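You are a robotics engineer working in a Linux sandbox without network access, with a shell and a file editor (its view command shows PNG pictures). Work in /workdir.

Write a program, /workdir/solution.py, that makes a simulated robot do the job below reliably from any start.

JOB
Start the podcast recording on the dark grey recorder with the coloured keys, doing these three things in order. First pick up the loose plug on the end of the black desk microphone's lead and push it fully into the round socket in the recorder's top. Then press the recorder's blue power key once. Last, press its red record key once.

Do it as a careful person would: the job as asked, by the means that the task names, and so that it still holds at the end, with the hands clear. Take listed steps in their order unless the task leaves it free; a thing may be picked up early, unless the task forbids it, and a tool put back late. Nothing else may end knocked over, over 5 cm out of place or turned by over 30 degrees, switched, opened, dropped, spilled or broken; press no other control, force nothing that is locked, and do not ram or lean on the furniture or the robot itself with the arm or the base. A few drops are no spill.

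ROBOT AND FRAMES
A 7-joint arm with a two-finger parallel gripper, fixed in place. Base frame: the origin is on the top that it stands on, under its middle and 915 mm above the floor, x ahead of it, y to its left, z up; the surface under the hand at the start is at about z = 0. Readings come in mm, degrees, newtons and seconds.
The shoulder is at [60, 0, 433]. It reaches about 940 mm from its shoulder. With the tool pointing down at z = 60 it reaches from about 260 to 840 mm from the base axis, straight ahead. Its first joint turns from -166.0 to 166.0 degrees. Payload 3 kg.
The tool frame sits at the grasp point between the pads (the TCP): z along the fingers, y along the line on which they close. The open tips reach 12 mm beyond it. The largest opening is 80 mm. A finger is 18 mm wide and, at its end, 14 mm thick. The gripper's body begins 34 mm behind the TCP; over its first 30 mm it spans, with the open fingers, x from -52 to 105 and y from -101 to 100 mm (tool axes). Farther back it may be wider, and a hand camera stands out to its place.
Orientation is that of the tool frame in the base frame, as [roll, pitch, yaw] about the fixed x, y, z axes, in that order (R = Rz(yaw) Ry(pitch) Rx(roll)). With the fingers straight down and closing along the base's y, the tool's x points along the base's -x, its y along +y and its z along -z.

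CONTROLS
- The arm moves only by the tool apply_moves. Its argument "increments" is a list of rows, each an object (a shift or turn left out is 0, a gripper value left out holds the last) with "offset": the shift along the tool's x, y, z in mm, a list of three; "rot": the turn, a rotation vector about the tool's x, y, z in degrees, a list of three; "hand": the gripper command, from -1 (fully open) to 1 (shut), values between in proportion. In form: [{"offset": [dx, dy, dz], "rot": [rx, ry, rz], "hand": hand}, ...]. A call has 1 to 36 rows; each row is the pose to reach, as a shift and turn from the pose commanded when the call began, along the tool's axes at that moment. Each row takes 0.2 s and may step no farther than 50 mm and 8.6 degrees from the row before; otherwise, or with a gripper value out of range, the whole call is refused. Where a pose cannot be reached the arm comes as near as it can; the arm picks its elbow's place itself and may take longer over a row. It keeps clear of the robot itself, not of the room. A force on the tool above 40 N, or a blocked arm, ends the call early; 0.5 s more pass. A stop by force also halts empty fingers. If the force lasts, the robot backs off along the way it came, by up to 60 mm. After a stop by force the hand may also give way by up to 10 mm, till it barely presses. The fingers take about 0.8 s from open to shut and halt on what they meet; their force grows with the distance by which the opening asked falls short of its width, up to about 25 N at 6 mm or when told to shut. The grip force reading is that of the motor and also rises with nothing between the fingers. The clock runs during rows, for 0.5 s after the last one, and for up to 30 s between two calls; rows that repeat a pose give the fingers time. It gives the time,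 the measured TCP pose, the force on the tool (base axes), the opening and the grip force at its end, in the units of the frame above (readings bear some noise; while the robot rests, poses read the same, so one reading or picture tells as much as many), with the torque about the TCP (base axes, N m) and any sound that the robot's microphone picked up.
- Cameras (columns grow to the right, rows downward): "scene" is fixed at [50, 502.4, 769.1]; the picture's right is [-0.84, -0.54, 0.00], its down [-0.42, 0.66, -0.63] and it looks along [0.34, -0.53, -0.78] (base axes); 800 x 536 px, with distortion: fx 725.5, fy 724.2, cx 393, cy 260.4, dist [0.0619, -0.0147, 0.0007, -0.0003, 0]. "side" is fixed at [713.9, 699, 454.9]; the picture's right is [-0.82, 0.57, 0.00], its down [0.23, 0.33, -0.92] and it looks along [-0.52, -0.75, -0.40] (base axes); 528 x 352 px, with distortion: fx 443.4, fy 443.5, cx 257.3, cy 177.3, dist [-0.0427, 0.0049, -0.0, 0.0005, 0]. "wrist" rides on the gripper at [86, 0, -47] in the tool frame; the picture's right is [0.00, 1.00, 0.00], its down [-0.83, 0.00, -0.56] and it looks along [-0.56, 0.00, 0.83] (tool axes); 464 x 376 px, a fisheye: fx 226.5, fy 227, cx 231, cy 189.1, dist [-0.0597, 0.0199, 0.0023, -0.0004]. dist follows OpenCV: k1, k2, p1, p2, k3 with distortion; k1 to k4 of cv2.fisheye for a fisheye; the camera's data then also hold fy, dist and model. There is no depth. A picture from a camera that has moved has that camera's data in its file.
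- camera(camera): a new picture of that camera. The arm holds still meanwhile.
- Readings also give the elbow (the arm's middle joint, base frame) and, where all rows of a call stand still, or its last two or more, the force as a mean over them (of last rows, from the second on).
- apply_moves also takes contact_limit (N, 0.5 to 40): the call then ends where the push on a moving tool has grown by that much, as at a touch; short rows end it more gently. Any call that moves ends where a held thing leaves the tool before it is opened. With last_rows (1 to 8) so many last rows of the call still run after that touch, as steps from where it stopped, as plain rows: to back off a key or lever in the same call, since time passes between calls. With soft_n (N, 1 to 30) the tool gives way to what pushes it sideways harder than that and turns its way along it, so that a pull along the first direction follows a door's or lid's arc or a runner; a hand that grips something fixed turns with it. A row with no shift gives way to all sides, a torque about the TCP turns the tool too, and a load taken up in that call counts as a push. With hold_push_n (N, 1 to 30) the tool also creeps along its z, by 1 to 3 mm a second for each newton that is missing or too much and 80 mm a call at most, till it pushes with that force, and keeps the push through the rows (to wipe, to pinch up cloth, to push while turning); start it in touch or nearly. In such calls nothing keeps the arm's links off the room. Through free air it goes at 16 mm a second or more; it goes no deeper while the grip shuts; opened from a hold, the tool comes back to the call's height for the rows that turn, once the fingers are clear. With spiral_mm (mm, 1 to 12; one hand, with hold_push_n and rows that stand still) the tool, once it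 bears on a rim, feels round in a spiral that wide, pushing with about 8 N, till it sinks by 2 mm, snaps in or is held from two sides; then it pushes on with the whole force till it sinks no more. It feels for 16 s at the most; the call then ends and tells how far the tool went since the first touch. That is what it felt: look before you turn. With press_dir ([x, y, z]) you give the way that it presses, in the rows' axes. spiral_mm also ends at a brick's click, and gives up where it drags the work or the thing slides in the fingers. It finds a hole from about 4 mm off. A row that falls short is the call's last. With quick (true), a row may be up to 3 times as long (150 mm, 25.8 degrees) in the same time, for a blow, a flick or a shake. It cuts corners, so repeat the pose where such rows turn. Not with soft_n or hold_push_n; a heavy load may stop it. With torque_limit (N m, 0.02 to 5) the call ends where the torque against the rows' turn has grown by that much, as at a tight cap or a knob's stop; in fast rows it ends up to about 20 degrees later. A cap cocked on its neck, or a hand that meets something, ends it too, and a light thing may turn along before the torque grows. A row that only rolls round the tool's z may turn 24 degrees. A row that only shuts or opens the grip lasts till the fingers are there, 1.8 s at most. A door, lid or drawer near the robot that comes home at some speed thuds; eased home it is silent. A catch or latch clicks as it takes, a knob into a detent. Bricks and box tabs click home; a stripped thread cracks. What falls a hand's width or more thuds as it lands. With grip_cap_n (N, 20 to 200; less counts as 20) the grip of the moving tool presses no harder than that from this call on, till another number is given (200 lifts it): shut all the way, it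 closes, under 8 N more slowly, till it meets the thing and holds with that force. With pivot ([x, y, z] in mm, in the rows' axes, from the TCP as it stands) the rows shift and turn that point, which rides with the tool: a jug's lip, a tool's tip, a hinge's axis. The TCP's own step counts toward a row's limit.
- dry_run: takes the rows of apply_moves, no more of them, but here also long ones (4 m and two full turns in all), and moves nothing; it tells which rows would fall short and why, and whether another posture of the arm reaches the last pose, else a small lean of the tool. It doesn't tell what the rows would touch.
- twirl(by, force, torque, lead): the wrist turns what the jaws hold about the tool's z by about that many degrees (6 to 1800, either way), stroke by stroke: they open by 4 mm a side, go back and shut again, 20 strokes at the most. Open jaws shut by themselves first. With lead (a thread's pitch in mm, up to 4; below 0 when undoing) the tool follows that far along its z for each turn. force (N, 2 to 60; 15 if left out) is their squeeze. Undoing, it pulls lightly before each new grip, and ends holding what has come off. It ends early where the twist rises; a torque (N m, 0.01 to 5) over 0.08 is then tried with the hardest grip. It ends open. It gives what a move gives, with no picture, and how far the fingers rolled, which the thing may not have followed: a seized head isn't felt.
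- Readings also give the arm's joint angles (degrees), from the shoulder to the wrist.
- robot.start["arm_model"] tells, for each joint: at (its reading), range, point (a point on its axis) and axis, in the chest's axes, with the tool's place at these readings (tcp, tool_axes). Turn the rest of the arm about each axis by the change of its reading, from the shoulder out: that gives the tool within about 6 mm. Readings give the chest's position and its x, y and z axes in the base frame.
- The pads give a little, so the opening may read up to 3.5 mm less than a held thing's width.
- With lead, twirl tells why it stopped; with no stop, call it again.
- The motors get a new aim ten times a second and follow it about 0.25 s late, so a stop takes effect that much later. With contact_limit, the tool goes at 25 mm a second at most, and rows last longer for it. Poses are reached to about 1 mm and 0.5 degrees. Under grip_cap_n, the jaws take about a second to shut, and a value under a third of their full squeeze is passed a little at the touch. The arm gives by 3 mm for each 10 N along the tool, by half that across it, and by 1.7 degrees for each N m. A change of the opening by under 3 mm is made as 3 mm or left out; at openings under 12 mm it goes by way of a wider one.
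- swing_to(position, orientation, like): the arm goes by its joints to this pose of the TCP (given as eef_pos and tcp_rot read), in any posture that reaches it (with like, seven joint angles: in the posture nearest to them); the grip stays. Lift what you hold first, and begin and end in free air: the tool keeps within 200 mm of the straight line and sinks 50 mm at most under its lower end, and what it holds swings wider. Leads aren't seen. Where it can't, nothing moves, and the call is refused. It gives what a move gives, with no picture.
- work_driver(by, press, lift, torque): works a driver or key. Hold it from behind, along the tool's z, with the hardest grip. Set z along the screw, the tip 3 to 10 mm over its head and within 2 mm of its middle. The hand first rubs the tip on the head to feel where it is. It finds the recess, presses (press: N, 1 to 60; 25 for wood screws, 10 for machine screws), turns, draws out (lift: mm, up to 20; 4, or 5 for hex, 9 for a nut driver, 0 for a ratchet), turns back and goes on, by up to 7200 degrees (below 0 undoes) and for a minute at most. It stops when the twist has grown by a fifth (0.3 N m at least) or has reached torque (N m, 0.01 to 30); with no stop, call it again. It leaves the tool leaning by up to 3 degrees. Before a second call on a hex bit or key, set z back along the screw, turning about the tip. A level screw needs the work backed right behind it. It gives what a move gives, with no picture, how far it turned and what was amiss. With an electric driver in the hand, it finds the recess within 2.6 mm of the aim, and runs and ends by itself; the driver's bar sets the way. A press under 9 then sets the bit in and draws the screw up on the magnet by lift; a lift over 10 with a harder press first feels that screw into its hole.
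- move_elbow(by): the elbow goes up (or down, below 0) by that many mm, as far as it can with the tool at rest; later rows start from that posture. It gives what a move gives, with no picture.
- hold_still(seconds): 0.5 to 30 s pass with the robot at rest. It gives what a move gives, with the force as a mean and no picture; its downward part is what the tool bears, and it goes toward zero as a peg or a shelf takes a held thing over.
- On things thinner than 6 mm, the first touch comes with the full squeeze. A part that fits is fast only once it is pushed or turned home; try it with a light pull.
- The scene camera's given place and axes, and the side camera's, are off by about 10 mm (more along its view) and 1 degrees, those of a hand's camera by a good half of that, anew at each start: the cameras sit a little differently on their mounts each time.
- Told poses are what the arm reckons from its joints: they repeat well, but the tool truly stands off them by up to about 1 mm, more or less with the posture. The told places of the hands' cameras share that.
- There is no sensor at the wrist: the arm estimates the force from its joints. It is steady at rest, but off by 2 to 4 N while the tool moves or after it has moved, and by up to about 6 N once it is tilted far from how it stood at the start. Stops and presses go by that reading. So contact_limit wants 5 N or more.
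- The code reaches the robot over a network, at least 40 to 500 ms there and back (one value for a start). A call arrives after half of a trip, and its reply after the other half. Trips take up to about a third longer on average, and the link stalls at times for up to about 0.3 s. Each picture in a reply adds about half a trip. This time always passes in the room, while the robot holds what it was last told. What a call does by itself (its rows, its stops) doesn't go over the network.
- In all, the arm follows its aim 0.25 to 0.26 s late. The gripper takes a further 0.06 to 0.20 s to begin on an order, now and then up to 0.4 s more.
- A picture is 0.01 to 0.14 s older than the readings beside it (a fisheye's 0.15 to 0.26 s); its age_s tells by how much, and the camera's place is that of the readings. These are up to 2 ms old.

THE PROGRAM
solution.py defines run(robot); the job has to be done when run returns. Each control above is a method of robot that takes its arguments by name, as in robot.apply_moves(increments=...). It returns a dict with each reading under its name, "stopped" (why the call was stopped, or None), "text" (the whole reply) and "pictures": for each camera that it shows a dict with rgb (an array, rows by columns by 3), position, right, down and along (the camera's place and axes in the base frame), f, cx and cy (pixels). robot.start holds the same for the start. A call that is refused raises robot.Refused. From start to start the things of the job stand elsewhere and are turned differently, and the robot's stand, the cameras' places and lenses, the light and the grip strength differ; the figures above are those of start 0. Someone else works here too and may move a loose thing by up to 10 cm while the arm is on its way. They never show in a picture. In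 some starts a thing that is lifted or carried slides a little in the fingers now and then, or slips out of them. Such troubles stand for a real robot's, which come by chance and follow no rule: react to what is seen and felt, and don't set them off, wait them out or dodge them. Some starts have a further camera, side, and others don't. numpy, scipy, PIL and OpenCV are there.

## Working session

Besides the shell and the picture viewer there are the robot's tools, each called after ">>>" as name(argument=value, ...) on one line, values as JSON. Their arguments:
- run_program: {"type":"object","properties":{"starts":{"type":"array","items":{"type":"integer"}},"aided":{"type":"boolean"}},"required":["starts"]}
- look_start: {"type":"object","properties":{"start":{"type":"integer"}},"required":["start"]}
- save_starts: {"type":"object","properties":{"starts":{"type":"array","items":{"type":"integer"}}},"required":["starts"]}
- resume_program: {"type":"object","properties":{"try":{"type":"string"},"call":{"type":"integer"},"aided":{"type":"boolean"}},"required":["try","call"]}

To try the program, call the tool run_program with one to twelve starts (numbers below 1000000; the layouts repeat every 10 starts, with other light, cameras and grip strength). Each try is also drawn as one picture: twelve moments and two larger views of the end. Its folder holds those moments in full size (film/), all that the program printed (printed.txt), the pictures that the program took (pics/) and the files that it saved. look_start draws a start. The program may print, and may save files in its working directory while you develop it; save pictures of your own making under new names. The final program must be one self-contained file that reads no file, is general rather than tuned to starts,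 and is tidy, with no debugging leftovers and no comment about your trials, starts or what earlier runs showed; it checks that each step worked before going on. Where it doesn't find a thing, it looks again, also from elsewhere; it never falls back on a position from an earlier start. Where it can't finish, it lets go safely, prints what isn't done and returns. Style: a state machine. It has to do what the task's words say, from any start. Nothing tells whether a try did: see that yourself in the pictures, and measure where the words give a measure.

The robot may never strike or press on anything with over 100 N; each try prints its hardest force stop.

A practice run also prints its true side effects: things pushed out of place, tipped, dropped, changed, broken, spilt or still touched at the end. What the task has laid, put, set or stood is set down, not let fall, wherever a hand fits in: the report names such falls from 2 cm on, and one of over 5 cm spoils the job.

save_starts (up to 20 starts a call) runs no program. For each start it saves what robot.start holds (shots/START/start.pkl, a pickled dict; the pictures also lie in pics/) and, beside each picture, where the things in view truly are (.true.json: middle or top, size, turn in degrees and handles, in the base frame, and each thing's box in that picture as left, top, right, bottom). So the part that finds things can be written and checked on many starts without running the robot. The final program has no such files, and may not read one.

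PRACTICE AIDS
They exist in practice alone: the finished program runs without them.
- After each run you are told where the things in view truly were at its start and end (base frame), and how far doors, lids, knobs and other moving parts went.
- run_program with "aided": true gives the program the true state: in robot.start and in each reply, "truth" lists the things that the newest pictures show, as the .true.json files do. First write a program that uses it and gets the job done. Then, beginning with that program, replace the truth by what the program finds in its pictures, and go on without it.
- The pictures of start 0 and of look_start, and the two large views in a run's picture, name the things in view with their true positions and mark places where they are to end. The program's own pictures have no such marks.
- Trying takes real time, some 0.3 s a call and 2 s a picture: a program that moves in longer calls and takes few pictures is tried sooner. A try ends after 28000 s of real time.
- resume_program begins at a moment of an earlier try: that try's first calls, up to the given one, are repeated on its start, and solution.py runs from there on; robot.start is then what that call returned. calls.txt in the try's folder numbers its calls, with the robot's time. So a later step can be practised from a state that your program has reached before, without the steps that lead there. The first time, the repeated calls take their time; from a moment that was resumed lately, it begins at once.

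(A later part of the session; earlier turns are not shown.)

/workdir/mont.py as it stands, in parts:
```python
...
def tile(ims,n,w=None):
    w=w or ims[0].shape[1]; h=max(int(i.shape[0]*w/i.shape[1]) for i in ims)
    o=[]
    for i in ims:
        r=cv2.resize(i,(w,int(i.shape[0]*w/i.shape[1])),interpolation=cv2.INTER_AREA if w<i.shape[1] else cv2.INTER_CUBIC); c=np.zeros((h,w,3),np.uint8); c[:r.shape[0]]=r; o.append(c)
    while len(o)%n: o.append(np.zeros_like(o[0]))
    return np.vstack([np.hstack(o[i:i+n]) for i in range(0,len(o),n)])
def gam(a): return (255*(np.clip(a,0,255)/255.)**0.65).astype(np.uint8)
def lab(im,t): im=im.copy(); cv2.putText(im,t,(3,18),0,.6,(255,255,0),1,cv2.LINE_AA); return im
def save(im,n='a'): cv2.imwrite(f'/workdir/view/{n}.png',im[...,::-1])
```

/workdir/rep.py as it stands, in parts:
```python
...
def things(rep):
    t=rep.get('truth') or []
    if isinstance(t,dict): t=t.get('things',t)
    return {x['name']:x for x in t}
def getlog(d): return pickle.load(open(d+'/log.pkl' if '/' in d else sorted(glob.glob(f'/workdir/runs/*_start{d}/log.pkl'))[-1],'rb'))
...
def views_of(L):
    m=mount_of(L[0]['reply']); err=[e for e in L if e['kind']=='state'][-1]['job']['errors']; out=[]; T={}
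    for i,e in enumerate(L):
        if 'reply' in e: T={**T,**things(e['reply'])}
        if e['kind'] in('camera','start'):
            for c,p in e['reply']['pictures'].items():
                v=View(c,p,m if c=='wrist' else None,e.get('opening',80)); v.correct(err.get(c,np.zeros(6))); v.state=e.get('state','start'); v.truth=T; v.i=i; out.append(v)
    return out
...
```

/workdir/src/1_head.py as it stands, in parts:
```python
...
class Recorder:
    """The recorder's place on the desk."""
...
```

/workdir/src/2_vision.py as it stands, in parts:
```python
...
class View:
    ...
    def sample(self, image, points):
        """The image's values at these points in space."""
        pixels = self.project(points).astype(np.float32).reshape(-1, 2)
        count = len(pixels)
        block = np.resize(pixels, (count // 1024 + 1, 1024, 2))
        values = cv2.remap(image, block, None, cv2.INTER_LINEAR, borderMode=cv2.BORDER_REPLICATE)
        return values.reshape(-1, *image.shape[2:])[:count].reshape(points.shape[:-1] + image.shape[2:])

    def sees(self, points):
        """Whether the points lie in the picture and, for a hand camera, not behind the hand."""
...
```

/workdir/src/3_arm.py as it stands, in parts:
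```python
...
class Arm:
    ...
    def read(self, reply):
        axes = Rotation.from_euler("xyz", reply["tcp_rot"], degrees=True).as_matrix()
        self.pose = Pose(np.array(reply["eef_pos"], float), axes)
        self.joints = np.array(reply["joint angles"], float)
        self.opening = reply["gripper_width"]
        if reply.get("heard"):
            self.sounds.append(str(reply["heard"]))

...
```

```bash
cd /workdir && cat src/4_job.py; cat dev/harness.py; cat dev/helpers.py; cat rep.py
```

```text
# --------------------------------------------------------------------------------------------- job

class Job:
    """A state machine: each state does one step, checks it, and returns the state that comes next."""

    MOST_VISITS = 8
    GRIP_HEIGHT = 30.5
    STAND_OFF = (10, 38, 110)

    def __init__(self, robot):
        self.arm = Arm(robot)
        self.eyes = Eyes(robot, self.arm)
        self.planner = Planner(self.arm, robot.start)
        self.views = [self.eyes.view(camera, picture) for camera, picture in robot.start["pictures"].items()]
        self.visits = Counter()
        self.to_do = ["plug in the microphone", "press the power key", "press the record key"]
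        self.candidates = []
        self.plug = None
        self.grip = None

    @property
    def recorder(self):
        return self.planner.recorder

    @property
    def microphone(self):
        return self.planner.microphone

    def run(self):
        state = self.find_recorder
        while state is not None:
            self.visits[state] += 1
            if self.visits[state] > self.MOST_VISITS:
                state = self.give_up
            try:
                state = state()
            except Blocked as reason:
                print("blocked", reason)
                state = self.give_up

    # Helpers

    def look_at(self, point, heading, distance, tilt=0.0):
        """Take a wrist picture with a point in its middle, from about this heading."""
        options = []
        for aside, farther in itertools.product((0, 20, -20, 45, -45, 90, -90), (0, 60)):
            axes = hand_axes(heading + aside, tilt)
            eye = point - (distance + farther) * axes @ self.eyes.mount.R[:, 2]
            options.append((abs(aside) / 5 + farther / 10, [Pose(eye - axes @ self.eyes.mount.p, axes)]))
        self.planner.go(options)
        return self.eyes.look()

    def sight_keys(self, view):
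        """The recorder's rough place in a view and the pixels of its keys, or None."""
        guess = spot_recorder(view) if self.recorder is None else spot_recorder(view, self.recorder.origin, 350)
        guess = guess or self.recorder
        pixels = measure_keys(view, guess) if guess else {}
        return (guess, pixels) if len(pixels) >= 3 else None

    def track_recorder(self, view):
        """Measure the recorder's place anew; returns how far the socket has moved, or None if it isn't seen."""
        sighting = self.sight_keys(view)
        if sighting is None:
            return None
        recorder, _, misfit = fit_recorder([(view, sighting[1])], sighting[0], self.eyes.errors)
        if misfit > 2:
            return None
        moved = np.linalg.norm(recorder.point(*SOCKET, 0) - self.recorder.point(*SOCKET, 0))
        if moved > 2.5:
            self.planner.recorder = recorder
        return moved

    def foot_height(self):
        return (self.arm.pose.p + self.arm.pose.R @ self.grip.foot)[2]

    # States

    def find_recorder(self):
        for view in self.views:
            self.planner.recorder = self.recorder or spot_recorder(view)
        if self.recorder is None:
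            self.views = self.eyes.look_all()
            return self.find_recorder
        front = self.recorder.point(0, -110, max(self.arm.pose.p[2], 275))
        self.arm.move(Pose(front, self.arm.pose.R))
        return self.survey

    def survey(self):
        views, sightings = [], []
        for point, heading, distance, tilt in (((60, -110, 0), -90, 370, 20), ((-25, -30, KEY_Z), -140, 205, 0),
                                               ((10, 35, KEY_Z), 15, 200, 15), ((40, -110, KEY_Z), 20, 205, 0)):
            view = self.look_at(self.recorder.point(*point), self.recorder.yaw + heading, distance, tilt)
            views.append(view)
            sighting = self.sight_keys(view)
            if sighting:
                self.planner.recorder = sighting[0]
                sightings.append((view, sighting[1]))
            if len(views) == 1:
                self.planner.microphone = find_microphone(self.views + views, self.recorder)
        if len(sightings) < 3:
            return self.survey
        recorder, errors, misfit = fit_recorder(sightings, self.recorder, self.eyes.errors, ["wrist"])
        if misfit > 1.5:
            return self.survey
        self.planner.recorder, self.eyes.errors = recorder, errors
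        for view in self.views:
            sighting = self.sight_keys(view) if view.camera != "wrist" else None
            if sighting and np.linalg.norm(sighting[0].key("stop") - recorder.key("stop")) < 35:
                _, self.eyes.errors, _ = fit_recorder(sightings + [(view, sighting[1])], recorder, self.eyes.errors,
                                                      [view.camera])
        self.views += views
        for view in self.views:
            view.correct(self.eyes.errors.get(view.camera, np.zeros(6)))
        self.planner.microphone = find_microphone(self.views, recorder)
        if self.microphone is None:
            return self.survey
        return self.find_plug

    def find_plug(self):
        if not self.views:
            self.views = [self.look_at(self.recorder.point(0, -130, 0), self.recorder.yaw - 60, 370, 20)]
            self.views += [self.eyes.look(camera) for camera in self.eyes.fixed]
        self.candidates = plug_candidates(self.views, self.recorder, self.microphone, self.microphone,
                                          LEAD_LENGTH, [UP], 3)
        self.views = []
        return self.inspect_plug

    def inspect_plug(self):
        if not self.candidates:
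            return self.find_plug
        guess = self.candidates.pop(0)
        self.arm.set_opening(FULL_OPENING)
        middle = guess.foot + 25 * guess.axis
        toward = bearing_of(self.microphone - middle)
        views = [self.look_at(middle, toward + aside, 190) for aside in (-50, 40)]
        guesses = plug_candidates(views, self.recorder, self.microphone, middle, 130, [UP], 2)
        plugs = [fit_resting_plug(views, guess, self.recorder) for guess in guesses]
        self.plug = max(plugs, key=lambda plug: plug.quality, default=None)
        if self.plug is None or self.plug.quality < 0.45:
            return self.inspect_plug
        self.plug_views = views
        return self.grasp

    def grasp(self):
        plug = self.plug
        hook = lead_bearing(self.plug_views, plug)
        self.hook = hook
        if hook is None:
            hook = bearing_of(self.microphone - plug.foot)
        options = []
        for aside in (-20, -35, -5, 10, 25, -50, 40, -70, 60, -90, 90):
            across = unit(np.cross(level(hook + aside), plug.axis))
            axes = np.c_[np.cross(across, -plug.axis), across, -plug.axis]
            around = Pose(plug.foot + self.GRIP_HEIGHT * plug.axis, axes)
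            options.append((abs(aside + 20) / 5, [shifted(around, 85 * plug.axis), around]))
        self.arm.set_opening(34)
        _, around = self.planner.go(options)
        view = self.eyes.look()
        latest = fit_resting_plug([view], plug, self.recorder)
        self.latest = latest
        self.arm.place(around)
        self.arm.grip(0)
        self.eyes.look()
        if not self.arm.holds_plug():
            return self.let_go
        self.grip = Plug((plug.foot - around.p) @ around.R, plug.axis @ around.R, 0)
        return self.carry

    def carry(self):
        start, microphone = self.arm.pose, self.microphone
        goal = Pose(self.recorder.point(*self.STAND_OFF), hand_axes(self.recorder.yaw + 8))
        radius = np.linalg.norm((start.p - microphone)[:2])
        first, last = bearing_of(start.p - microphone), bearing_of(goal.p - microphone)
        sweep = wrap(last - first)
        h0, h1 = heading_and_lean(start)[0], heading_and_lean(goal)[0]
        poses = [Pose(start.p + 50 * UP - np.clip(radius - 245, 0, 25) * level(first), start.R)]
        for share in np.linspace(0, 1, 7):
            left = sweep * (1 - share) + 10 * share
            height = np.interp(-left, (-10, 20, 45, 100), (170, 235, 245, 185))
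            poses.append(Pose(at_height(microphone + 245 * level(last - left), height),
                              hand_axes(h0 + share * (h1 - h0))))
        self.carry_risk = self.planner.risk(join([start, *poses, goal]))
        self.arm.move(poses[0], step=12)
        self.eyes.look()
        self.arm.move(*poses[1:], goal, step=25)
        return self.aim if self.arm.holds_plug() else self.let_go

    def aim(self):
        self.arm.move(Pose(self.recorder.point(*self.STAND_OFF), hand_axes(self.recorder.yaw + 8)))
        view = self.eyes.look()
        self.moved = self.track_recorder(view)
        self.grip = fit_held_plug(view, self.grip)
        return self.insert

    def insert(self):
        pitch = math.degrees(math.atan2(self.grip.axis[0], -self.grip.axis[2]))
        axes = hand_axes(self.recorder.yaw + 8, pitch)
        above = Pose(self.recorder.point(*SOCKET, RIM_Z + 3) - axes @ self.grip.foot, axes)
        self.arm.move(shifted(above, 14 * UP), step=20)
        self.eyes.look()
        self.arm.place(above)
        since = len(self.arm.sounds)
        self.arm.call([self.arm.pose] * 5, hold_push_n=24, spiral_mm=5, press_dir=(-UP @ axes).tolist())
        if not self.arm.heard("snap", since) and self.foot_height() < RIM_Z - 4:
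            pitch = 0
            for target in (-5, 5, -10, 10):
                count = math.ceil(abs(target - pitch) / 1.7)
                swings = [0] * 3 + list(np.linspace(0, target - pitch, count + 1)[1:]) + [target - pitch] * 2
                mouth = self.recorder.point(*SOCKET, RIM_Z - 5)
                rows = [turned_about(self.arm.pose, mouth, [0, swing, 0]) for swing in swings]
                self.arm.call(rows, hold_push_n=24)
                pitch = target
                if self.arm.heard("snap", since):
                    break
        if self.arm.heard("snap", since):
            return self.release
        self.arm.move(shifted(above, 20 * UP), step=10)
        return self.aim if self.arm.holds_plug() else self.let_go

    def release(self):
        self.arm.grip(FULL_OPENING)
        start = self.arm.pose
        back = -unit(start.R[:, 0] * [1, 1, 0])
        self.arm.move(shifted(start, 14 * UP + 6 * back), shifted(start, 40 * UP + 40 * back),
                      shifted(start, 100 * UP + 40 * back), step=12)
        return self.check_plug

    def check_plug(self):
        view = self.look_at(self.recorder.point(*SOCKET, 70), self.recorder.yaw - 70, 190)
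        self.seated = darkness(view, PLUG, self.recorder.point(*SOCKET, SEAT_Z), UP, 2)
        self.to_do.pop(0)
        return self.press_power

    def press(self, name):
        options = []
        for heading, tilt in itertools.product((-60, -40, -20, -85, -120, -140, 0, 40), (0, 12, 22, 32)):
            axes = hand_axes(self.recorder.yaw + heading, tilt)
            touch = Pose(self.recorder.key(name) - axes @ [-9 if tilt else 0, 0, 12], axes)
            options.append((abs(heading + 55) / 10 + tilt / 4, [shifted(touch, 100 * UP), touch]))
        self.arm.set_opening(0)
        _, touch = self.planner.go(options)
        view = self.eyes.look()
        self.moved = self.track_recorder(view)
        self.arm.place(shifted(touch, 6 * UP), step=20)
        since = len(self.arm.sounds)
        rows = [shifted(touch, height * UP) for height in (2, -1, -4, -6, -6, 3, 13)]
        self.arm.call(rows, contact_limit=14, last_rows=2)
        self.arm.move(shifted(touch, 100 * UP))
        self.eyes.look()
        return self.arm.heard("click", since)

    def press_power(self):
        if not self.press("power"):
            return self.give_up
        self.to_do.pop(0)
        return self.press_record

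    def press_record(self):
        if not self.press("record"):
            return self.give_up
        self.to_do.pop(0)
        return self.finish

    def let_go(self):
        self.arm.grip(50)
        self.arm.move(shifted(self.arm.pose, 60 * UP))
        return self.find_plug

    def finish(self):
        self.look_at(self.recorder.point(0, 0, PANEL_Z), self.recorder.yaw - 70, 260, 10)
        self.eyes.look("scene")
        print("Done.")

    def give_up(self):
        print("Not done: " + ", ".join(self.to_do) + ".")


def run(robot):
    Job(robot).run()


# ---- dev harness
import pickle, time, functools, traceback
_LOG = []
class _Proxy:
    def __init__(s, r):
        s._r = r; s.Refused = r.Refused
        s.start = {k: v for k, v in r.start.items() if k != 'truth'}
        _LOG.append(dict(kind='start', reply=r.start))
    def __getattr__(s, n):
        f = getattr(s._r, n)
        def g(**kw):
            rep = f(**kw)
            _LOG.append(dict(kind=n, args=kw, reply=rep, state=_STATE[0], opening=_JOB[0].arm.opening))
            return {k: v for k, v in rep.items() if k != 'truth'}
        return g
_STATE = [None]; _JOB = [None]
def _plain(v):
    if isinstance(v, Recorder): return ('rec', *v.origin[:2], v.yaw)
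    if isinstance(v, tuple): return tuple(_plain(x) for x in v)
    if isinstance(v, list): return [_plain(x) for x in v]
    if isinstance(v, dict): return {k: _plain(x) for k, x in v.items() if isinstance(k, str)}
    if isinstance(v, (int, float, str, np.ndarray, np.generic, type(None))): return v
    return None
def _wrap(name):
    f = getattr(Job, name)
    @functools.wraps(f)
    def g(self):
        _STATE[0] = name; t = time.process_time(); res = 'exc'
        try:
            nxt = f(self); res = getattr(nxt, '__name__', None); return nxt
        except Exception as e:
            res = 'exc ' + repr(e); raise
        finally:
            d = _plain(dict(self.__dict__)); d.update(rec=_plain(self.recorder), mic=self.microphone, errors=dict(self.eyes.errors))
            _LOG.append(dict(kind='state', name=name, next=res, job=d, cpu=time.process_time() - t))
    setattr(Job, name, g)
import inspect as _inspect
for _n, _f in list(vars(Job).items()):
    if callable(_f) and _n not in ('run', '__init__') and _f.__code__.co_argcount == 1 and _n not in _HELPERS: _wrap(_n)
def run(robot):
    try:
        _JOB[0] = Job(_Proxy(robot)); _JOB[0].run()
    except Exception: traceback.print_exc()
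    finally: pickle.dump(_LOG, open('log.pkl', 'wb'))
_HELPERS=('foot_height',)
import sys,time,pickle,glob
exec(open('/workdir/src/1_head.py').read()+open('/workdir/src/2_vision.py').read()+open('/workdir/src/3_arm.py').read())
from mont import *
np.set_printoptions(precision=1,suppress=True,linewidth=200)
def things(rep):
    t=rep.get('truth') or []
    if isinstance(t,dict): t=t.get('things',t)
    return {x['name']:x for x in t}
def getlog(d): return pickle.load(open(d+'/log.pkl' if '/' in d else sorted(glob.glob(f'/workdir/runs/*_start{d}/log.pkl'))[-1],'rb'))
def pose_of(r): return Pose(np.array(r['eef_pos']),Rotation.from_euler('xyz',r['tcp_rot'],degrees=True).as_matrix())
def mount_of(d):
    v=View('wrist',d['pictures']['wrist']); R=pose_of(d).R
    return Pose((v.told.p-d['eef_pos'])@R,R.T@v.told.R)
def views_of(L):
    m=mount_of(L[0]['reply']); err=[e for e in L if e['kind']=='state'][-1]['job']['errors']; out=[]; T={}
    for i,e in enumerate(L):
        if 'reply' in e: T={**T,**things(e['reply'])}
        if e['kind'] in('camera','start'):
            for c,p in e['reply']['pictures'].items():
                v=View(c,p,m if c=='wrist' else None,e.get('opening',80)); v.correct(err.get(c,np.zeros(6))); v.state=e.get('state','start'); v.truth=T; v.i=i; out.append(v)
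    return out
class FakeArm: pass
def planner_at(L,i):
    a=FakeArm(); r=[e['reply'] for e in L[:i+1] if 'reply' in e and 'eef_pos' in e['reply']][-1]; a.pose=pose_of(r); a.joints=np.array(r['joint angles']); a.opening=r['gripper_width']
    P=Planner(a,L[0]['reply']); j=[e for e in L if e['kind']=='state' and e['name']=='survey'][-1]['job']; P.recorder=Recorder(*j['rec'][1:]); P.microphone=j['mic']; return P
def calls(L,states=None):
    T={}
    for i,e in enumerate(L):
        if 'reply' in e: T={**T,**things(e['reply'])}
        if e['kind']=='apply_moves' and (not states or e['state'] in states):
            r=e['reply']; p=T.get('microphone plug',{})
            print(i,e['state'],len(e['args']['increments']),r['time_s'],r['eef_pos'],r['tcp_rot'],'F',r['force'],'w',r['gripper_width'],r.get('heard') or '',(r['stopped'] or '')[:70],p.get('centre'),p.get('tilt'))
def pics(d,states=None,name='a',n=5,w=380):
    V=[v for v in views_of(getlog(d)) if not states or v.state in states]
    save(tile([lab(gam(v.lens['rgb']),f'{v.i} {v.state}') for v in V],n,w),name)
if __name__=='__main__':
    if sys.argv[1]=='calls': calls(getlog(sys.argv[2]),sys.argv[3:])
    elif sys.argv[1]=='pics': pics(sys.argv[2],sys.argv[3:])
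```

```bash
cd /workdir && cat mont.py; cat t11.py; cat t10.py; ls runs; python3 rep.py pics 24; python3 rep.py calls 24 | cut -c1-200
```

```text
import pickle,cv2,numpy as np,sys
def tile(ims,n,w=None):
    w=w or ims[0].shape[1]; h=max(int(i.shape[0]*w/i.shape[1]) for i in ims)
    o=[]
    for i in ims:
        r=cv2.resize(i,(w,int(i.shape[0]*w/i.shape[1])),interpolation=cv2.INTER_AREA if w<i.shape[1] else cv2.INTER_CUBIC); c=np.zeros((h,w,3),np.uint8); c[:r.shape[0]]=r; o.append(c)
    while len(o)%n: o.append(np.zeros_like(o[0]))
    return np.vstack([np.hstack(o[i:i+n]) for i in range(0,len(o),n)])
def gam(a): return (255*(np.clip(a,0,255)/255.)**0.65).astype(np.uint8)
def lab(im,t): im=im.copy(); cv2.putText(im,t,(3,18),0,.6,(255,255,0),1,cv2.LINE_AA); return im
def save(im,n='a'): cv2.imwrite(f'/workdir/view/{n}.png',im[...,::-1])
exec(open("rep.py").read().split("if __name__")[0])
ims=[]
def draw(v,pl,lead,txt):
    o=np.round(v.project(pl.foot+35*pl.axis)).astype(int); H=70
    im=cv2.getRectSubPix(gam(v.lens['rgb']),(2*H+1,2*H+1),(float(o[0]),float(o[1]))); im=cv2.resize(im,None,fx=2,fy=2,interpolation=cv2.INTER_CUBIC)
    P,_,_,ex=outline(v.p,PLUG,pl.foot,pl.axis)
    for q,c in [(x,(0,255,255)) for x in P[ex]]+[(x,(255,60,60)) for x in lead]:
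        cv2.circle(im,tuple(np.round((v.project(q)-o+H+.25)*2).astype(int).tolist()),1,c,-1)
    return lab(im,txt)
for s in sys.argv[1:]:
    L=getlog(s); V=[v for v in views_of(L) if v.state=='inspect_plug']; P=planner_at(L,len(L)); rec=P.recorder
    for k in range(0,len(V),2):
        vs=V[k:k+2]; t=vs[0].truth['microphone plug']; c=vs[0].p+190*vs[0].R[:,2]; t0=time.time()
        G=plug_candidates(vs,rec,P.microphone,c,130,3); t1=time.time()
        F=[fit_resting_plug(vs,g,rec) for g in G]; T=[trace_lead(vs,f,rec) for f in F]; t2=time.time()
        print(s,t['tilt'],' | '.join('%.2f q%.2f l%.2f d%.2f t%.0f e%s'%(g.quality,f.quality,l[1],np.mean([darkness(v,PLUG,f.foot,f.axis,2) for v in vs]),angle_between(f.axis,UP),np.round(f.foot+25*f.axis-t['centre']).astype(int).tolist()) for g,f,l in zip(G,F,T)))
        b=np.argmax([f.quality for f in F]); ims+=[draw(v,F[b],T[b][0],s[-2:]) for v in vs]
print(t1-t0,t2-t1); save(tile(ims,8,220))
exec(open("rep.py").read().split("if __name__")[0])
D=[]
for s in ('runs/005_start20','21','23','24','25','26','28','29'):
    L=getlog(s); g=[e for e in L if e['kind']=='apply_moves' and e['state']=='grasp'][-1]['reply']
    V=[v for v in views_of(L) if v.camera=='wrist' and 14<v.opening<22 and v.state in('carry','aim','insert')][:3]
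    pl=Plug(*[e for e in L if e['kind']=='state' and e['name']=='inspect_plug'][0]['job']['plug']); P=pose_of(g)
    for v in V: D.append((s[-2:],v,Plug((pl.foot-P.p)@P.R,pl.axis@P.R,0)))
for SLZ,sh in ((1,35),(2,35)):
    HELD_PLUG=HELD_PLUG._replace(shoulder=sh); print(SLZ,sh)
    for s,v,g in D:
        t=v.truth['microphone plug']; c=(np.array(t['centre'])-v.tool.p)@v.tool.R; f=fit_held_plug(v,g)
        print(s,v.state[:3],'tilt %d est %.0f pitch %.1f'%(t['tilt'],angle_between(v.tool.R@f.axis,UP),pitch_of(f)),'dc',f.foot+25*f.axis-c,'q%.2f'%f.quality, end=' | ' if v.state!='insert' else '\n')
002_start0
003_start0
004_start1
004_start3
004_start5
004_start6
004_start8
004_start9
005_start20
006_start20
007_start21
007_start22
007_start23
007_start24
007_start25
007_start26
007_start27
007_start28
007_start29
008_start10
1 find_recorder 6 2.1 [421.2, 187.0, 322.2] [180.0, 0.0, 180.0] F [0.8, -1.3, 1.8] w 80.0   [288.0, 227.0, 25.0] 0
3 survey 9 4.8 [360.7, 159.9, 285.2] [179.8, -20.0, 138.3] F [1.8, -1.2, 2.0] w 80.0   [288.0, 227.0, 25.0] 0
5 survey 10 9.0 [504.2, 173.3, 167.5] [180.0, 0.0, 86.5] F [1.3, -0.8, 0.8] w 80.0   [288.0, 227.0, 25.0] 0
7 survey 12 13.1 [514.5, 122.5, 167.3] [-179.8, -8.0, 166.7] F [0.0, -1.9, 0.3] w 80.0   [288.0, 227.0, 25.0] 0
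8 survey 13 16.6 [521.8, 74.8, 166.7] [-179.8, -14.9, -120.1] F [2.4, -0.2, 1.9] w 80.0   [288.0, 227.0, 25.0] 0
10 survey 7 19.6 [386.7, 130.1, 168.8] [179.8, 0.0, -115.2] F [1.1, -2.0, 0.7] w 80.0   [288.0, 227.0, 25.0] 0
14 inspect_plug 7 26.2 [273.8, 211.8, 134.8] [180.0, 0.2, -134.5] F [0.6, -2.4, 1.4] w 80.0   [288.0, 227.0, 25.0] 0
16 inspect_plug 17 31.1 [304.8, 212.3, 134.6] [179.7, -0.2, -44.8] F [-0.4, -0.7, 2.2] w 80.0   [288.0, 227.0, 25.0] 0
19 grasp 11 35.0 [287.5, 225.9, 115.8] [-179.4, -0.5, 1.7] F [0.2, -1.3, 0.9] w 34.2   [288.0, 227.0, 25.0] 0
21 grasp 10 38.6 [289.0, 228.0, 32.8] [-179.7, -0.8, 1.6] F [3.6, 0.3, 8.0] w 34.2   [286.0, 226.0, 26.0] 4
22 grasp 3 40.1 [288.4, 226.4, 31.7] [-179.7, -0.4, 1.6] F [2.9, 0.1, 8.6] w 34.2   [285.0, 225.0, 26.0] 6
23 grasp 3 41.8 [288.0, 225.6, 30.2] [-179.8, -0.3, 1.6] F [1.4, -1.4, 2.6] w 18.4   [282.0, 225.0, 26.0] 7
26 carry 7 44.7 [289.0, 211.2, 79.4] [-179.8, -0.3, 1.6] F [-0.1, 0.9, 1.1] w 18.4   [283.0, 211.0, 75.0] 7
28 carry 17 50.8 [437.3, 175.9, 240.8] [-179.5, 0.1, -57.3] F [1.2, -1.0, 1.4] w 18.4   [435.0, 180.0, 236.0] 6
29 carry 18 55.4 [520.6, 71.7, 109.0] [180.0, -0.1, -127.0] F [0.3, -0.8, 1.1] w 18.4   [523.0, 75.0, 104.0] 6
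31 aim 3 56.8 [523.1, 72.4, 110.4] [180.0, -0.1, -127.0] F [0.2, -0.5, 0.9] w 18.4   [525.0, 76.0, 106.0] 6
34 insert 7 59.9 [603.6, 128.7, 106.8] [179.9, -2.4, -126.9] F [-0.4, -0.6, 1.3] w 18.4   [606.0, 132.0, 102.0] 9
36 insert 4 62.2 [603.8, 128.7, 92.8] [179.9, -3.2, -126.9] F [0.3, -2.5, -0.1] w 18.4   [606.0, 132.0, 87.0] 9
37 insert 5 74.9 [603.5, 127.5, 75.7] [178.1, -0.7, -126.1] F [-2.2, -2.3, 3.0] w 18.4 snap stopped in row 5: it sank and bears again, or is held from two sides;  [606.0, 132.0, 71.0] 5
39 release 3 77.0 [604.4, 127.6, 77.7] [178.1, -0.6, -126.3] F [-1.1, -3.5, 5.5] w 79.8   [605.0, 132.0, 71.0] 4
40 release 13 80.5 [628.0, 160.2, 175.3] [178.0, -0.7, -126.2] F [-0.2, -1.2, 1.5] w 79.8   [605.0, 132.0, 71.0] 4
42 check_plug 14 84.2 [585.9, 140.2, 179.2] [180.0, 0.0, 155.0] F [2.3, -1.1, 2.6] w 79.8   [605.0, 132.0, 71.0] 4
45 press_power 8 87.6 [418.5, 52.5, 160.9] [-179.8, -21.7, 165.1] F [0.6, -0.7, 1.3] w 0.0   [605.0, 132.0, 71.0] 4
47 press_power 7 90.6 [418.9, 52.6, 66.6] [179.8, -22.2, 164.9] F [0.7, -2.2, 4.1] w 0.0   [605.0, 132.0, 71.0] 4
48 press_power 7 93.2 [419.2, 52.4, 81.2] [-179.9, -22.0, 165.0] F [0.1, -0.4, 2.5] w 0.0 click  [605.0, 132.0, 71.0] 4
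49 press_power 5 95.1 [419.3, 53.2, 160.5] [-179.9, -22.0, 165.0] F [1.9, -1.5, 2.1] w 0.0   [605.0, 132.0, 71.0] 4
52 press_record 6 97.8 [449.5, 138.0, 158.1] [179.8, -0.3, 165.0] F [1.9, -1.5, 3.4] w 0.0   [605.0, 132.0, 71.0] 4
54 press_record 7 100.8 [449.8, 137.8, 64.2] [180.0, 0.3, 165.0] F [0.7, -2.0, 1.7] w 0.0   [605.0, 132.0, 71.0] 4
55 press_record 7 103.5 [449.2, 138.2, 75.8] [-179.7, -0.1, 164.9] F [0.3, -3.3, 1.0] w 0.0 click  [605.0, 132.0, 71.0] 4
56 press_record 5 105.5 [449.9, 137.2, 157.3] [-179.9, 0.1, 165.0] F [0.8, -0.7, 0.0] w 0.0   [605.0, 132.0, 71.0] 4
59 finish 5 108.0 [475.1, 119.3, 219.4] [179.9, -10.1, 155.2] F [1.5, -1.0, 1.4] w 0.0   [605.0, 132.0, 71.0] 4
```

View /workdir/view/a.png

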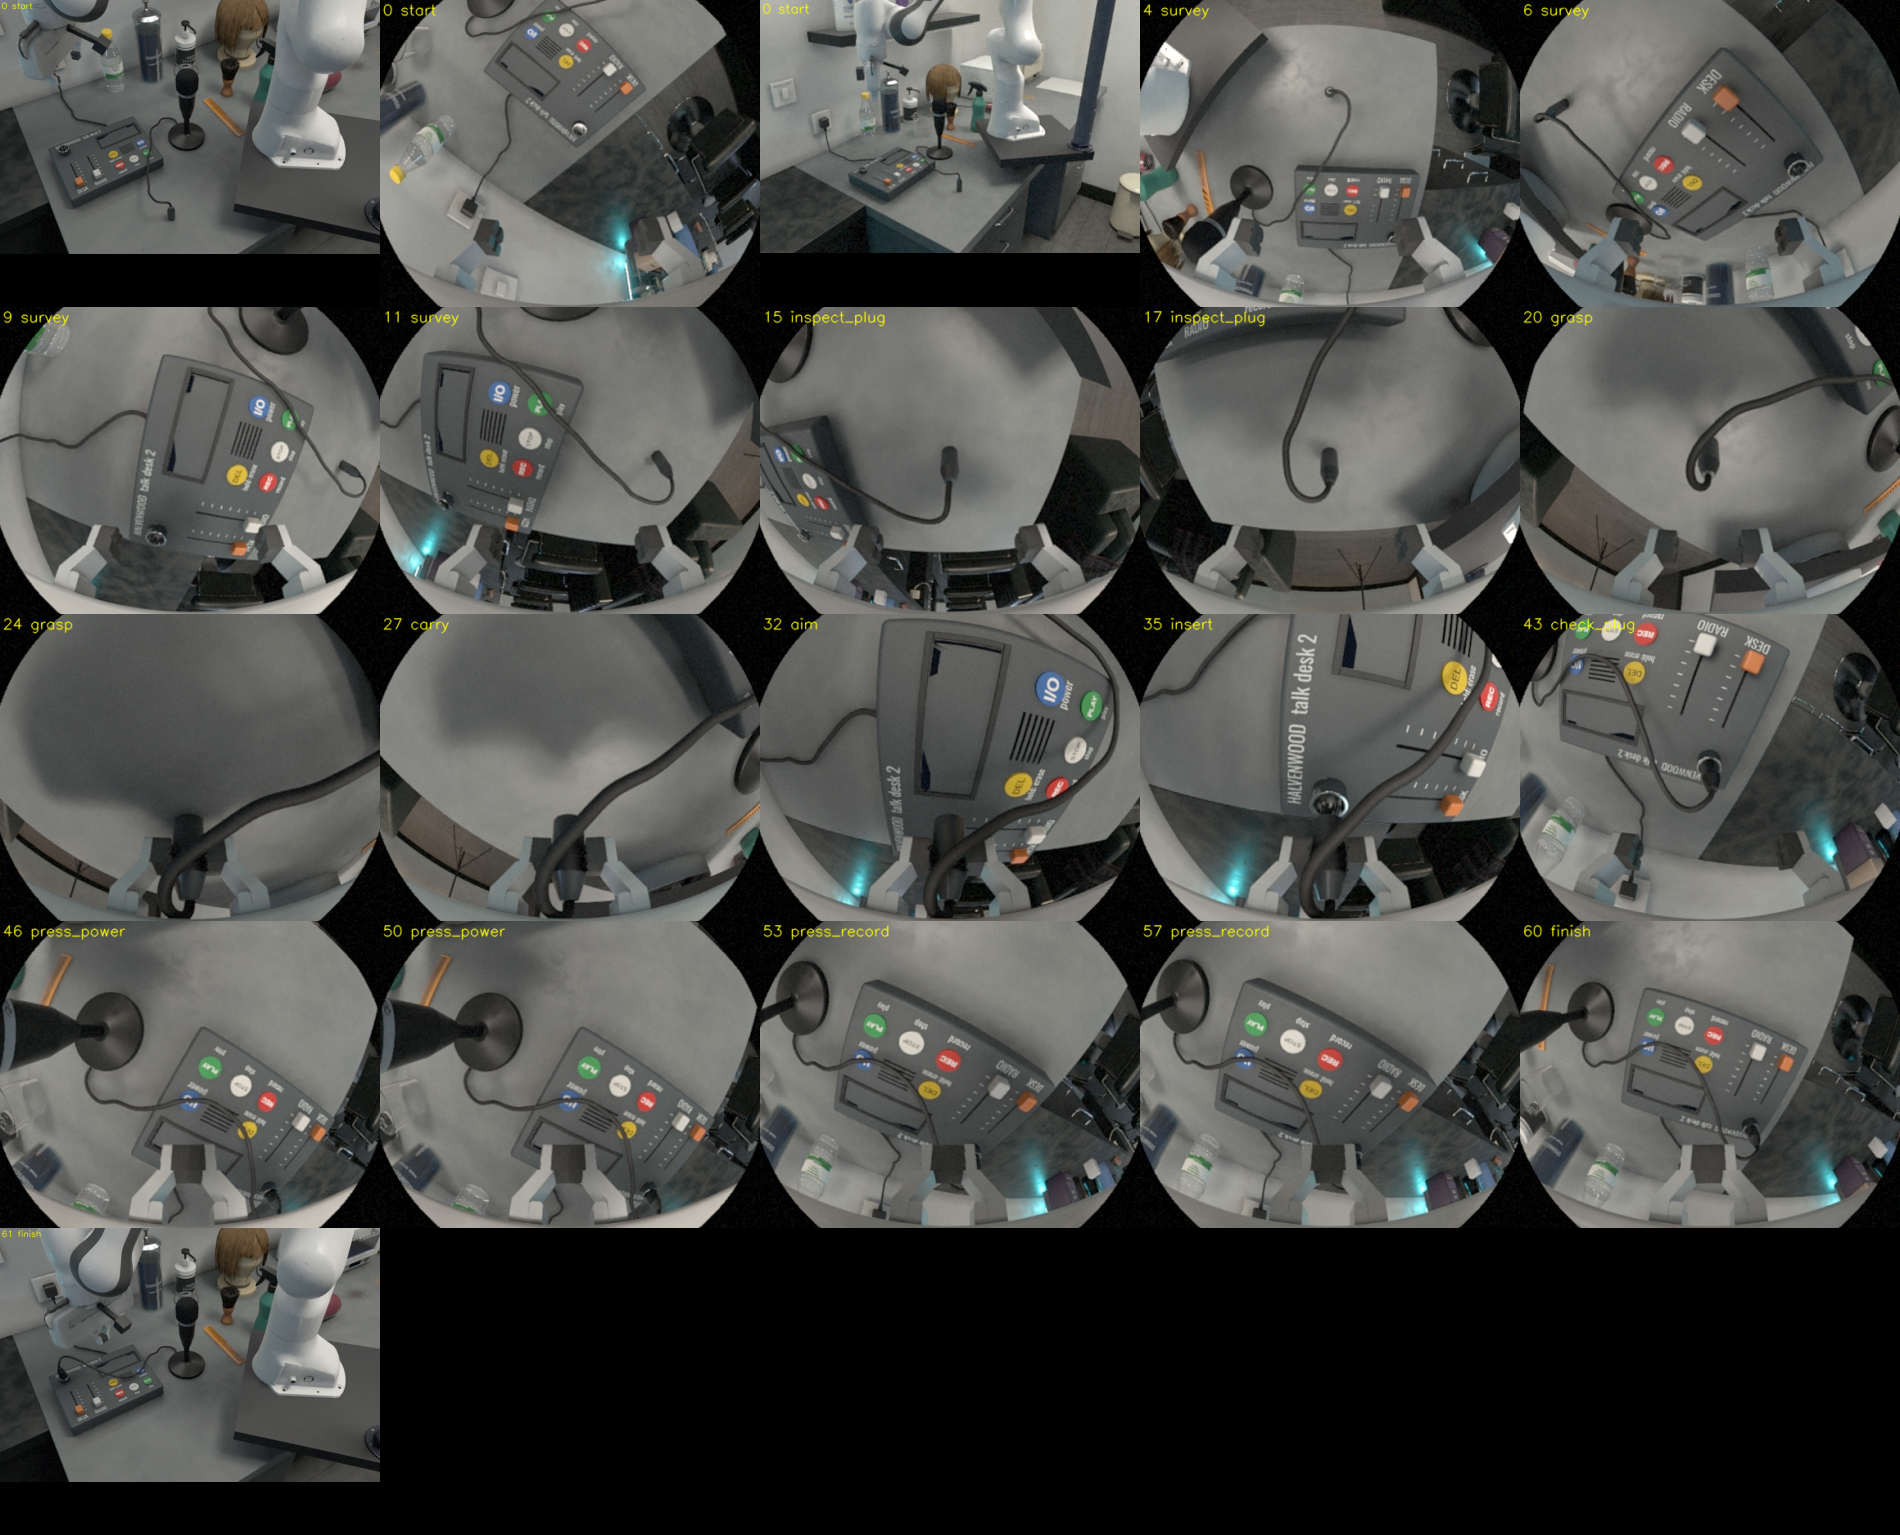

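```bash
cd /workdir && cat dev/x1.py; ls dev; python3 - <<'E'
exec(open("rep.py").read().split("if __name__")[0])
for s in range(20,30):
    L=getlog('runs/005_start20' if s==20 else str(s)); r=L[0]['reply']; T=things(r)
    print(s,r['eef_pos'],r['tcp_rot'],r['joint angles'],list(r['pictures']),{k:v.get('centre') for k,v in T.items() if 'micro' in k or 'record' in k.lower() and 'key' not in k})
print(r['arm_model']); print({k:v for k,v in r.items() if k not in('pictures','truth','text','arm_model')})
print([(k,v.get('centre'),v.get('size')) for k,v in T.items()])
E
```

```text
def run(robot):
    arm=Arm(robot); K=Linkage(robot.start)
    def sw(p,h,t=0):
        g=Pose(np.array(p,float),hand_axes(h,t)); b=bearing_of(g.p-SHOULDER)
        q=np.array([b,10,0,145,0,25,180+b-heading_and_lean(g)[0]])
        for k in range(4): q,m=K.track(q,g)
        r=robot.swing_to(position=g.p.tolist(),orientation=Rotation.from_matrix(g.R).as_euler('xyz',degrees=True).tolist(),like=q.tolist()); arm.read(r)
        print(r['time_s'],(arm.pose.p-g.p).round(1),turn_between(g.R,arm.pose.R).round(1),q.round(),(arm.joints-q).round(1),r['stopped'])
        r=robot.hold_still(seconds=.5); arm.read(r); print('   ',r['time_s'],(arm.pose.p-g.p).round(1))
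    sw((380,220,300),180); sw((380,220,300),90); sw((380,220,300),20); sw((300,280,170),-90); sw((300,280,170),-90,25); sw((500,200,200),-135)
    arm.move(Pose(np.array([300,250,150.]),hand_axes(0))); print(arm.joints)
    r=robot.move_elbow(by=100); arm.read(r); print(r['time_s'],arm.joints,arm.pose.p,r['text'].split('\n')[-1])
base.py
e1.py
e2.py
e3.py
harness.py
helpers.py
vis.py
x1.py
20 [203.4, 410.6, 322.8] [-179.9, 0.0, 180.0] [69.6, -9.7, 1.2, 147.4, 0.3, 42.4, 70.5] ['scene', 'wrist', 'side'] {'microphone plug': [283.0, 266.0, 25.0], 'podcast recorder': [467.0, 142.0, 30.0], 'desk microphone cord': [313.0, 100.0, 23.0]}
21 [396.5, 149.8, 355.0] [-180.0, 0.0, -180.0] [22.6, -25.7, 1.4, 157.0, 0.8, 48.7, 23.4] ['scene', 'wrist', 'side'] {'microphone plug': [254.0, 250.0, 26.0], 'podcast recorder': [502.0, 106.0, 30.0], 'desk microphone': [315.0, -39.0, 108.0], 'desk microphone cord': [315.0, 75.0, 23.0]}
22 [407.8, -43.5, 289.0] [-180.0, -0.1, 179.9] [-6.4, -19.8, -0.8, 163.8, -0.4, 36.0, -6.7] ['scene', 'wrist', 'side'] {'microphone plug': [252.0, 213.0, 25.0], 'podcast recorder': [467.0, 142.0, 30.0], 'desk microphone': [279.0, -3.0, 108.0], 'desk microphone cord': [350.0, 87.0, 45.0]}
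23 [-69.6, 404.8, 344.1] [-180.0, 0.0, 180.0] [79.7, -15.7, 28.4, 147.9, 10.2, 46.4, 100.1] ['scene', 'wrist', 'side'] {'microphone plug': [56.0, 642.0, 27.0], 'podcast recorder': [280.0, 530.0, 30.0], 'desk microphone cord': [207.0, 476.0, 46.0], 'desk microphone': [250.0, 295.0, 108.0]}
24 [540.0, 113.1, 322.2] [180.0, 0.0, 180.0] [13.2, -0.5, 0.1, 136.7, 0.1, 43.7, 13.3] ['scene', 'wrist', 'side'] {'microphone plug': [288.0, 227.0, 25.0], 'podcast recorder': [502.0, 106.0, 30.0], 'desk microphone cord': [371.0, 76.0, 44.0], 'desk microphone': [315.0, -39.0, 108.0], 'podcast recorder cord': [679.0, -67.0, 20.0]}
25 [406.9, -54.8, 326.1] [180.0, 0.0, 180.0] [-9.1, -25.5, 0.1, 161.8, 0.1, 43.8, -9.0] ['scene', 'wrist', 'side'] {'microphone plug': [297.0, 409.0, 25.0], 'podcast recorder': [643.0, 248.0, 30.0], 'desk microphone': [456.0, 103.0, 108.0]}
26 [476.7, 95.5, 301.2] [-180.0, 0.0, 179.9] [10.4, -8.3, 2.6, 149.9, 0.6, 38.5, 12.6] ['scene', 'wrist', 'side'] {'microphone plug': [336.0, 211.0, 25.0], 'podcast recorder': [431.0, 35.0, 30.0], 'desk microphone cord': [341.0, 17.0, 52.0], 'desk microphone': [244.0, -110.0, 108.0], 'podcast recorder cord': [608.0, -137.0, 20.0], 'podcast recorder plug': [699.0, -204.0, 130.0]}
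27 [316.4, 330.5, 331.7] [-180.0, 0.0, -179.9] [50.6, -13.6, 1.6, 150.0, 0.5, 43.7, 51.7] ['scene', 'wrist', 'side'] {'microphone plug': [240.0, 165.0, 25.0], 'podcast recorder': [431.0, 35.0, 30.0]}
28 [39.7, 413.1, 326.4] [180.0, 0.0, 179.9] [62.4, -16.0, 31.3, 150.9, 12.0, 43.5, 84.0] ['scene', 'wrist', 'side'] {'microphone plug': [64.0, 460.0, 25.0], 'podcast recorder': [230.0, 330.0, 30.0], 'desk microphone cord': [182.0, 278.0, 46.0], 'desk microphone': [200.0, 95.0, 108.0]}
29 [492.3, 266.4, 281.9] [180.0, 0.0, 180.0] [31.6, 6.2, 0.1, 135.3, 0.0, 38.6, 31.7] ['scene', 'wrist', 'side'] {'microphone plug': [476.0, 99.0, 68.0], 'podcast recorder': [431.0, 35.0, 30.0], 'desk microphone cord': [406.0, -64.0, 55.0]}
{'at': [31.56, 6.22, 0.08, 135.28, -0.03, 38.56, 31.67], 'range': [[-164.0, 164.0], [-99.0, 99.0], [-164.0, 164.0], [6.0, 174.0], [-164.0, 164.0], [-33.0, 179.0], [-209.0, 119.0]], 'point': [[60.0, 0.0, 0.0], [60.0, 0.0, 0.0], [89.2, 17.9, 314.2], [159.0, 60.9, 305.2], [417.5, 220.2, 56.1], [417.5, 220.2, 56.1], [492.3, 266.3, -51.0]], 'axis': [[0.0, 0.0, 1.0], [-0.5234, 0.8521, 0.0], [0.0923, 0.0567, 0.9941], [-0.5245, 0.8514, 0.0001], [0.53, 0.3267, -0.7826], [-0.5249, 0.8512, -0.0002], [-0.0008, -0.0007, -1.0]], 'slides': [False, False, False, False, False, False, False], 'tcp': [492.2, 266.3, -151.0], 'tool_axes': [[-1.0, 0.0001, 0.0008], [0.0001, 1.0, -0.0007], [-0.0008, -0.0007, -1.0]]}
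{'stopped': None, 'time_s': 0.0, 'eef_pos': [492.3, 266.4, 281.9], 'tcp_rot': [180.0, 0.0, 180.0], 'force': [0.0, 0.0, 0.0], 'ft_torque': [0.0, 0.0, 0.0], 'gripper_width': 80.2, 'finger_force': 0.1, 'joint angles': [31.6, 6.2, 0.1, 135.3, 0.0, 38.6, 31.7], 'elbow': [158.7, 60.9, 738.0], 'chest position': [-0.0, 0.1, 433.0], 'chest axes': [[1.0, 0.0002, 0.0], [-0.0002, 1.0, 0.0], [0.0, 0.0, 1.0]]}
[('microphone plug', [476.0, 99.0, 68.0], [19.0, 19.0, 50.0]), ('podcast recorder', [431.0, 35.0, 30.0], [250.0, 190.0, 61.0]), ('recorder power key', [351.0, -19.0, 44.0], None), ('record key', [378.0, 67.0, 44.0], None), ('desk fader', [451.0, 143.0, 51.0], None), ('radio fader', [419.0, 111.0, 51.0], None), ('erase key', [408.0, 38.0, 44.0], None), ('stop key', [350.0, 39.0, 44.0], None), ('play key', [322.0, 11.0, 44.0], None), ('desk microphone cord', [406.0, -64.0, 55.0], None)]
```

```bash
cd /workdir && cat > t12.py <<'E'
exec(open("rep.py").read().split("if __name__")[0])
def topview(v,rec,z=46,x=(-150,320),y=(-150,200),s=1.0):
    X,Y=np.meshgrid(np.arange(*x,s),np.arange(y[1],y[0],-s)); P=np.stack([X,Y,0*X+z],-1)@rec.axes.T+rec.origin
    return gam(v.sample(v.rgb,P)*v.sees(P)[...,None])
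if __name__=='__main__':
    ims=[]
    for s in sys.argv[2:]:
        L=getlog(s); V=[v for v in views_of(L) if v.state==sys.argv[1] and v.camera=='wrist']
        if not V: continue
        rec=Recorder(*[e for e in L if e['kind']=='state'][-1]['job']['rec'][1:]); ims.append(lab(topview(V[0],rec),s[-3:]))
    save(tile(ims,4,400))
E
python3 t12.py finish runs/005_start20 23 24 26 28 29
```

```text
(no output)
```

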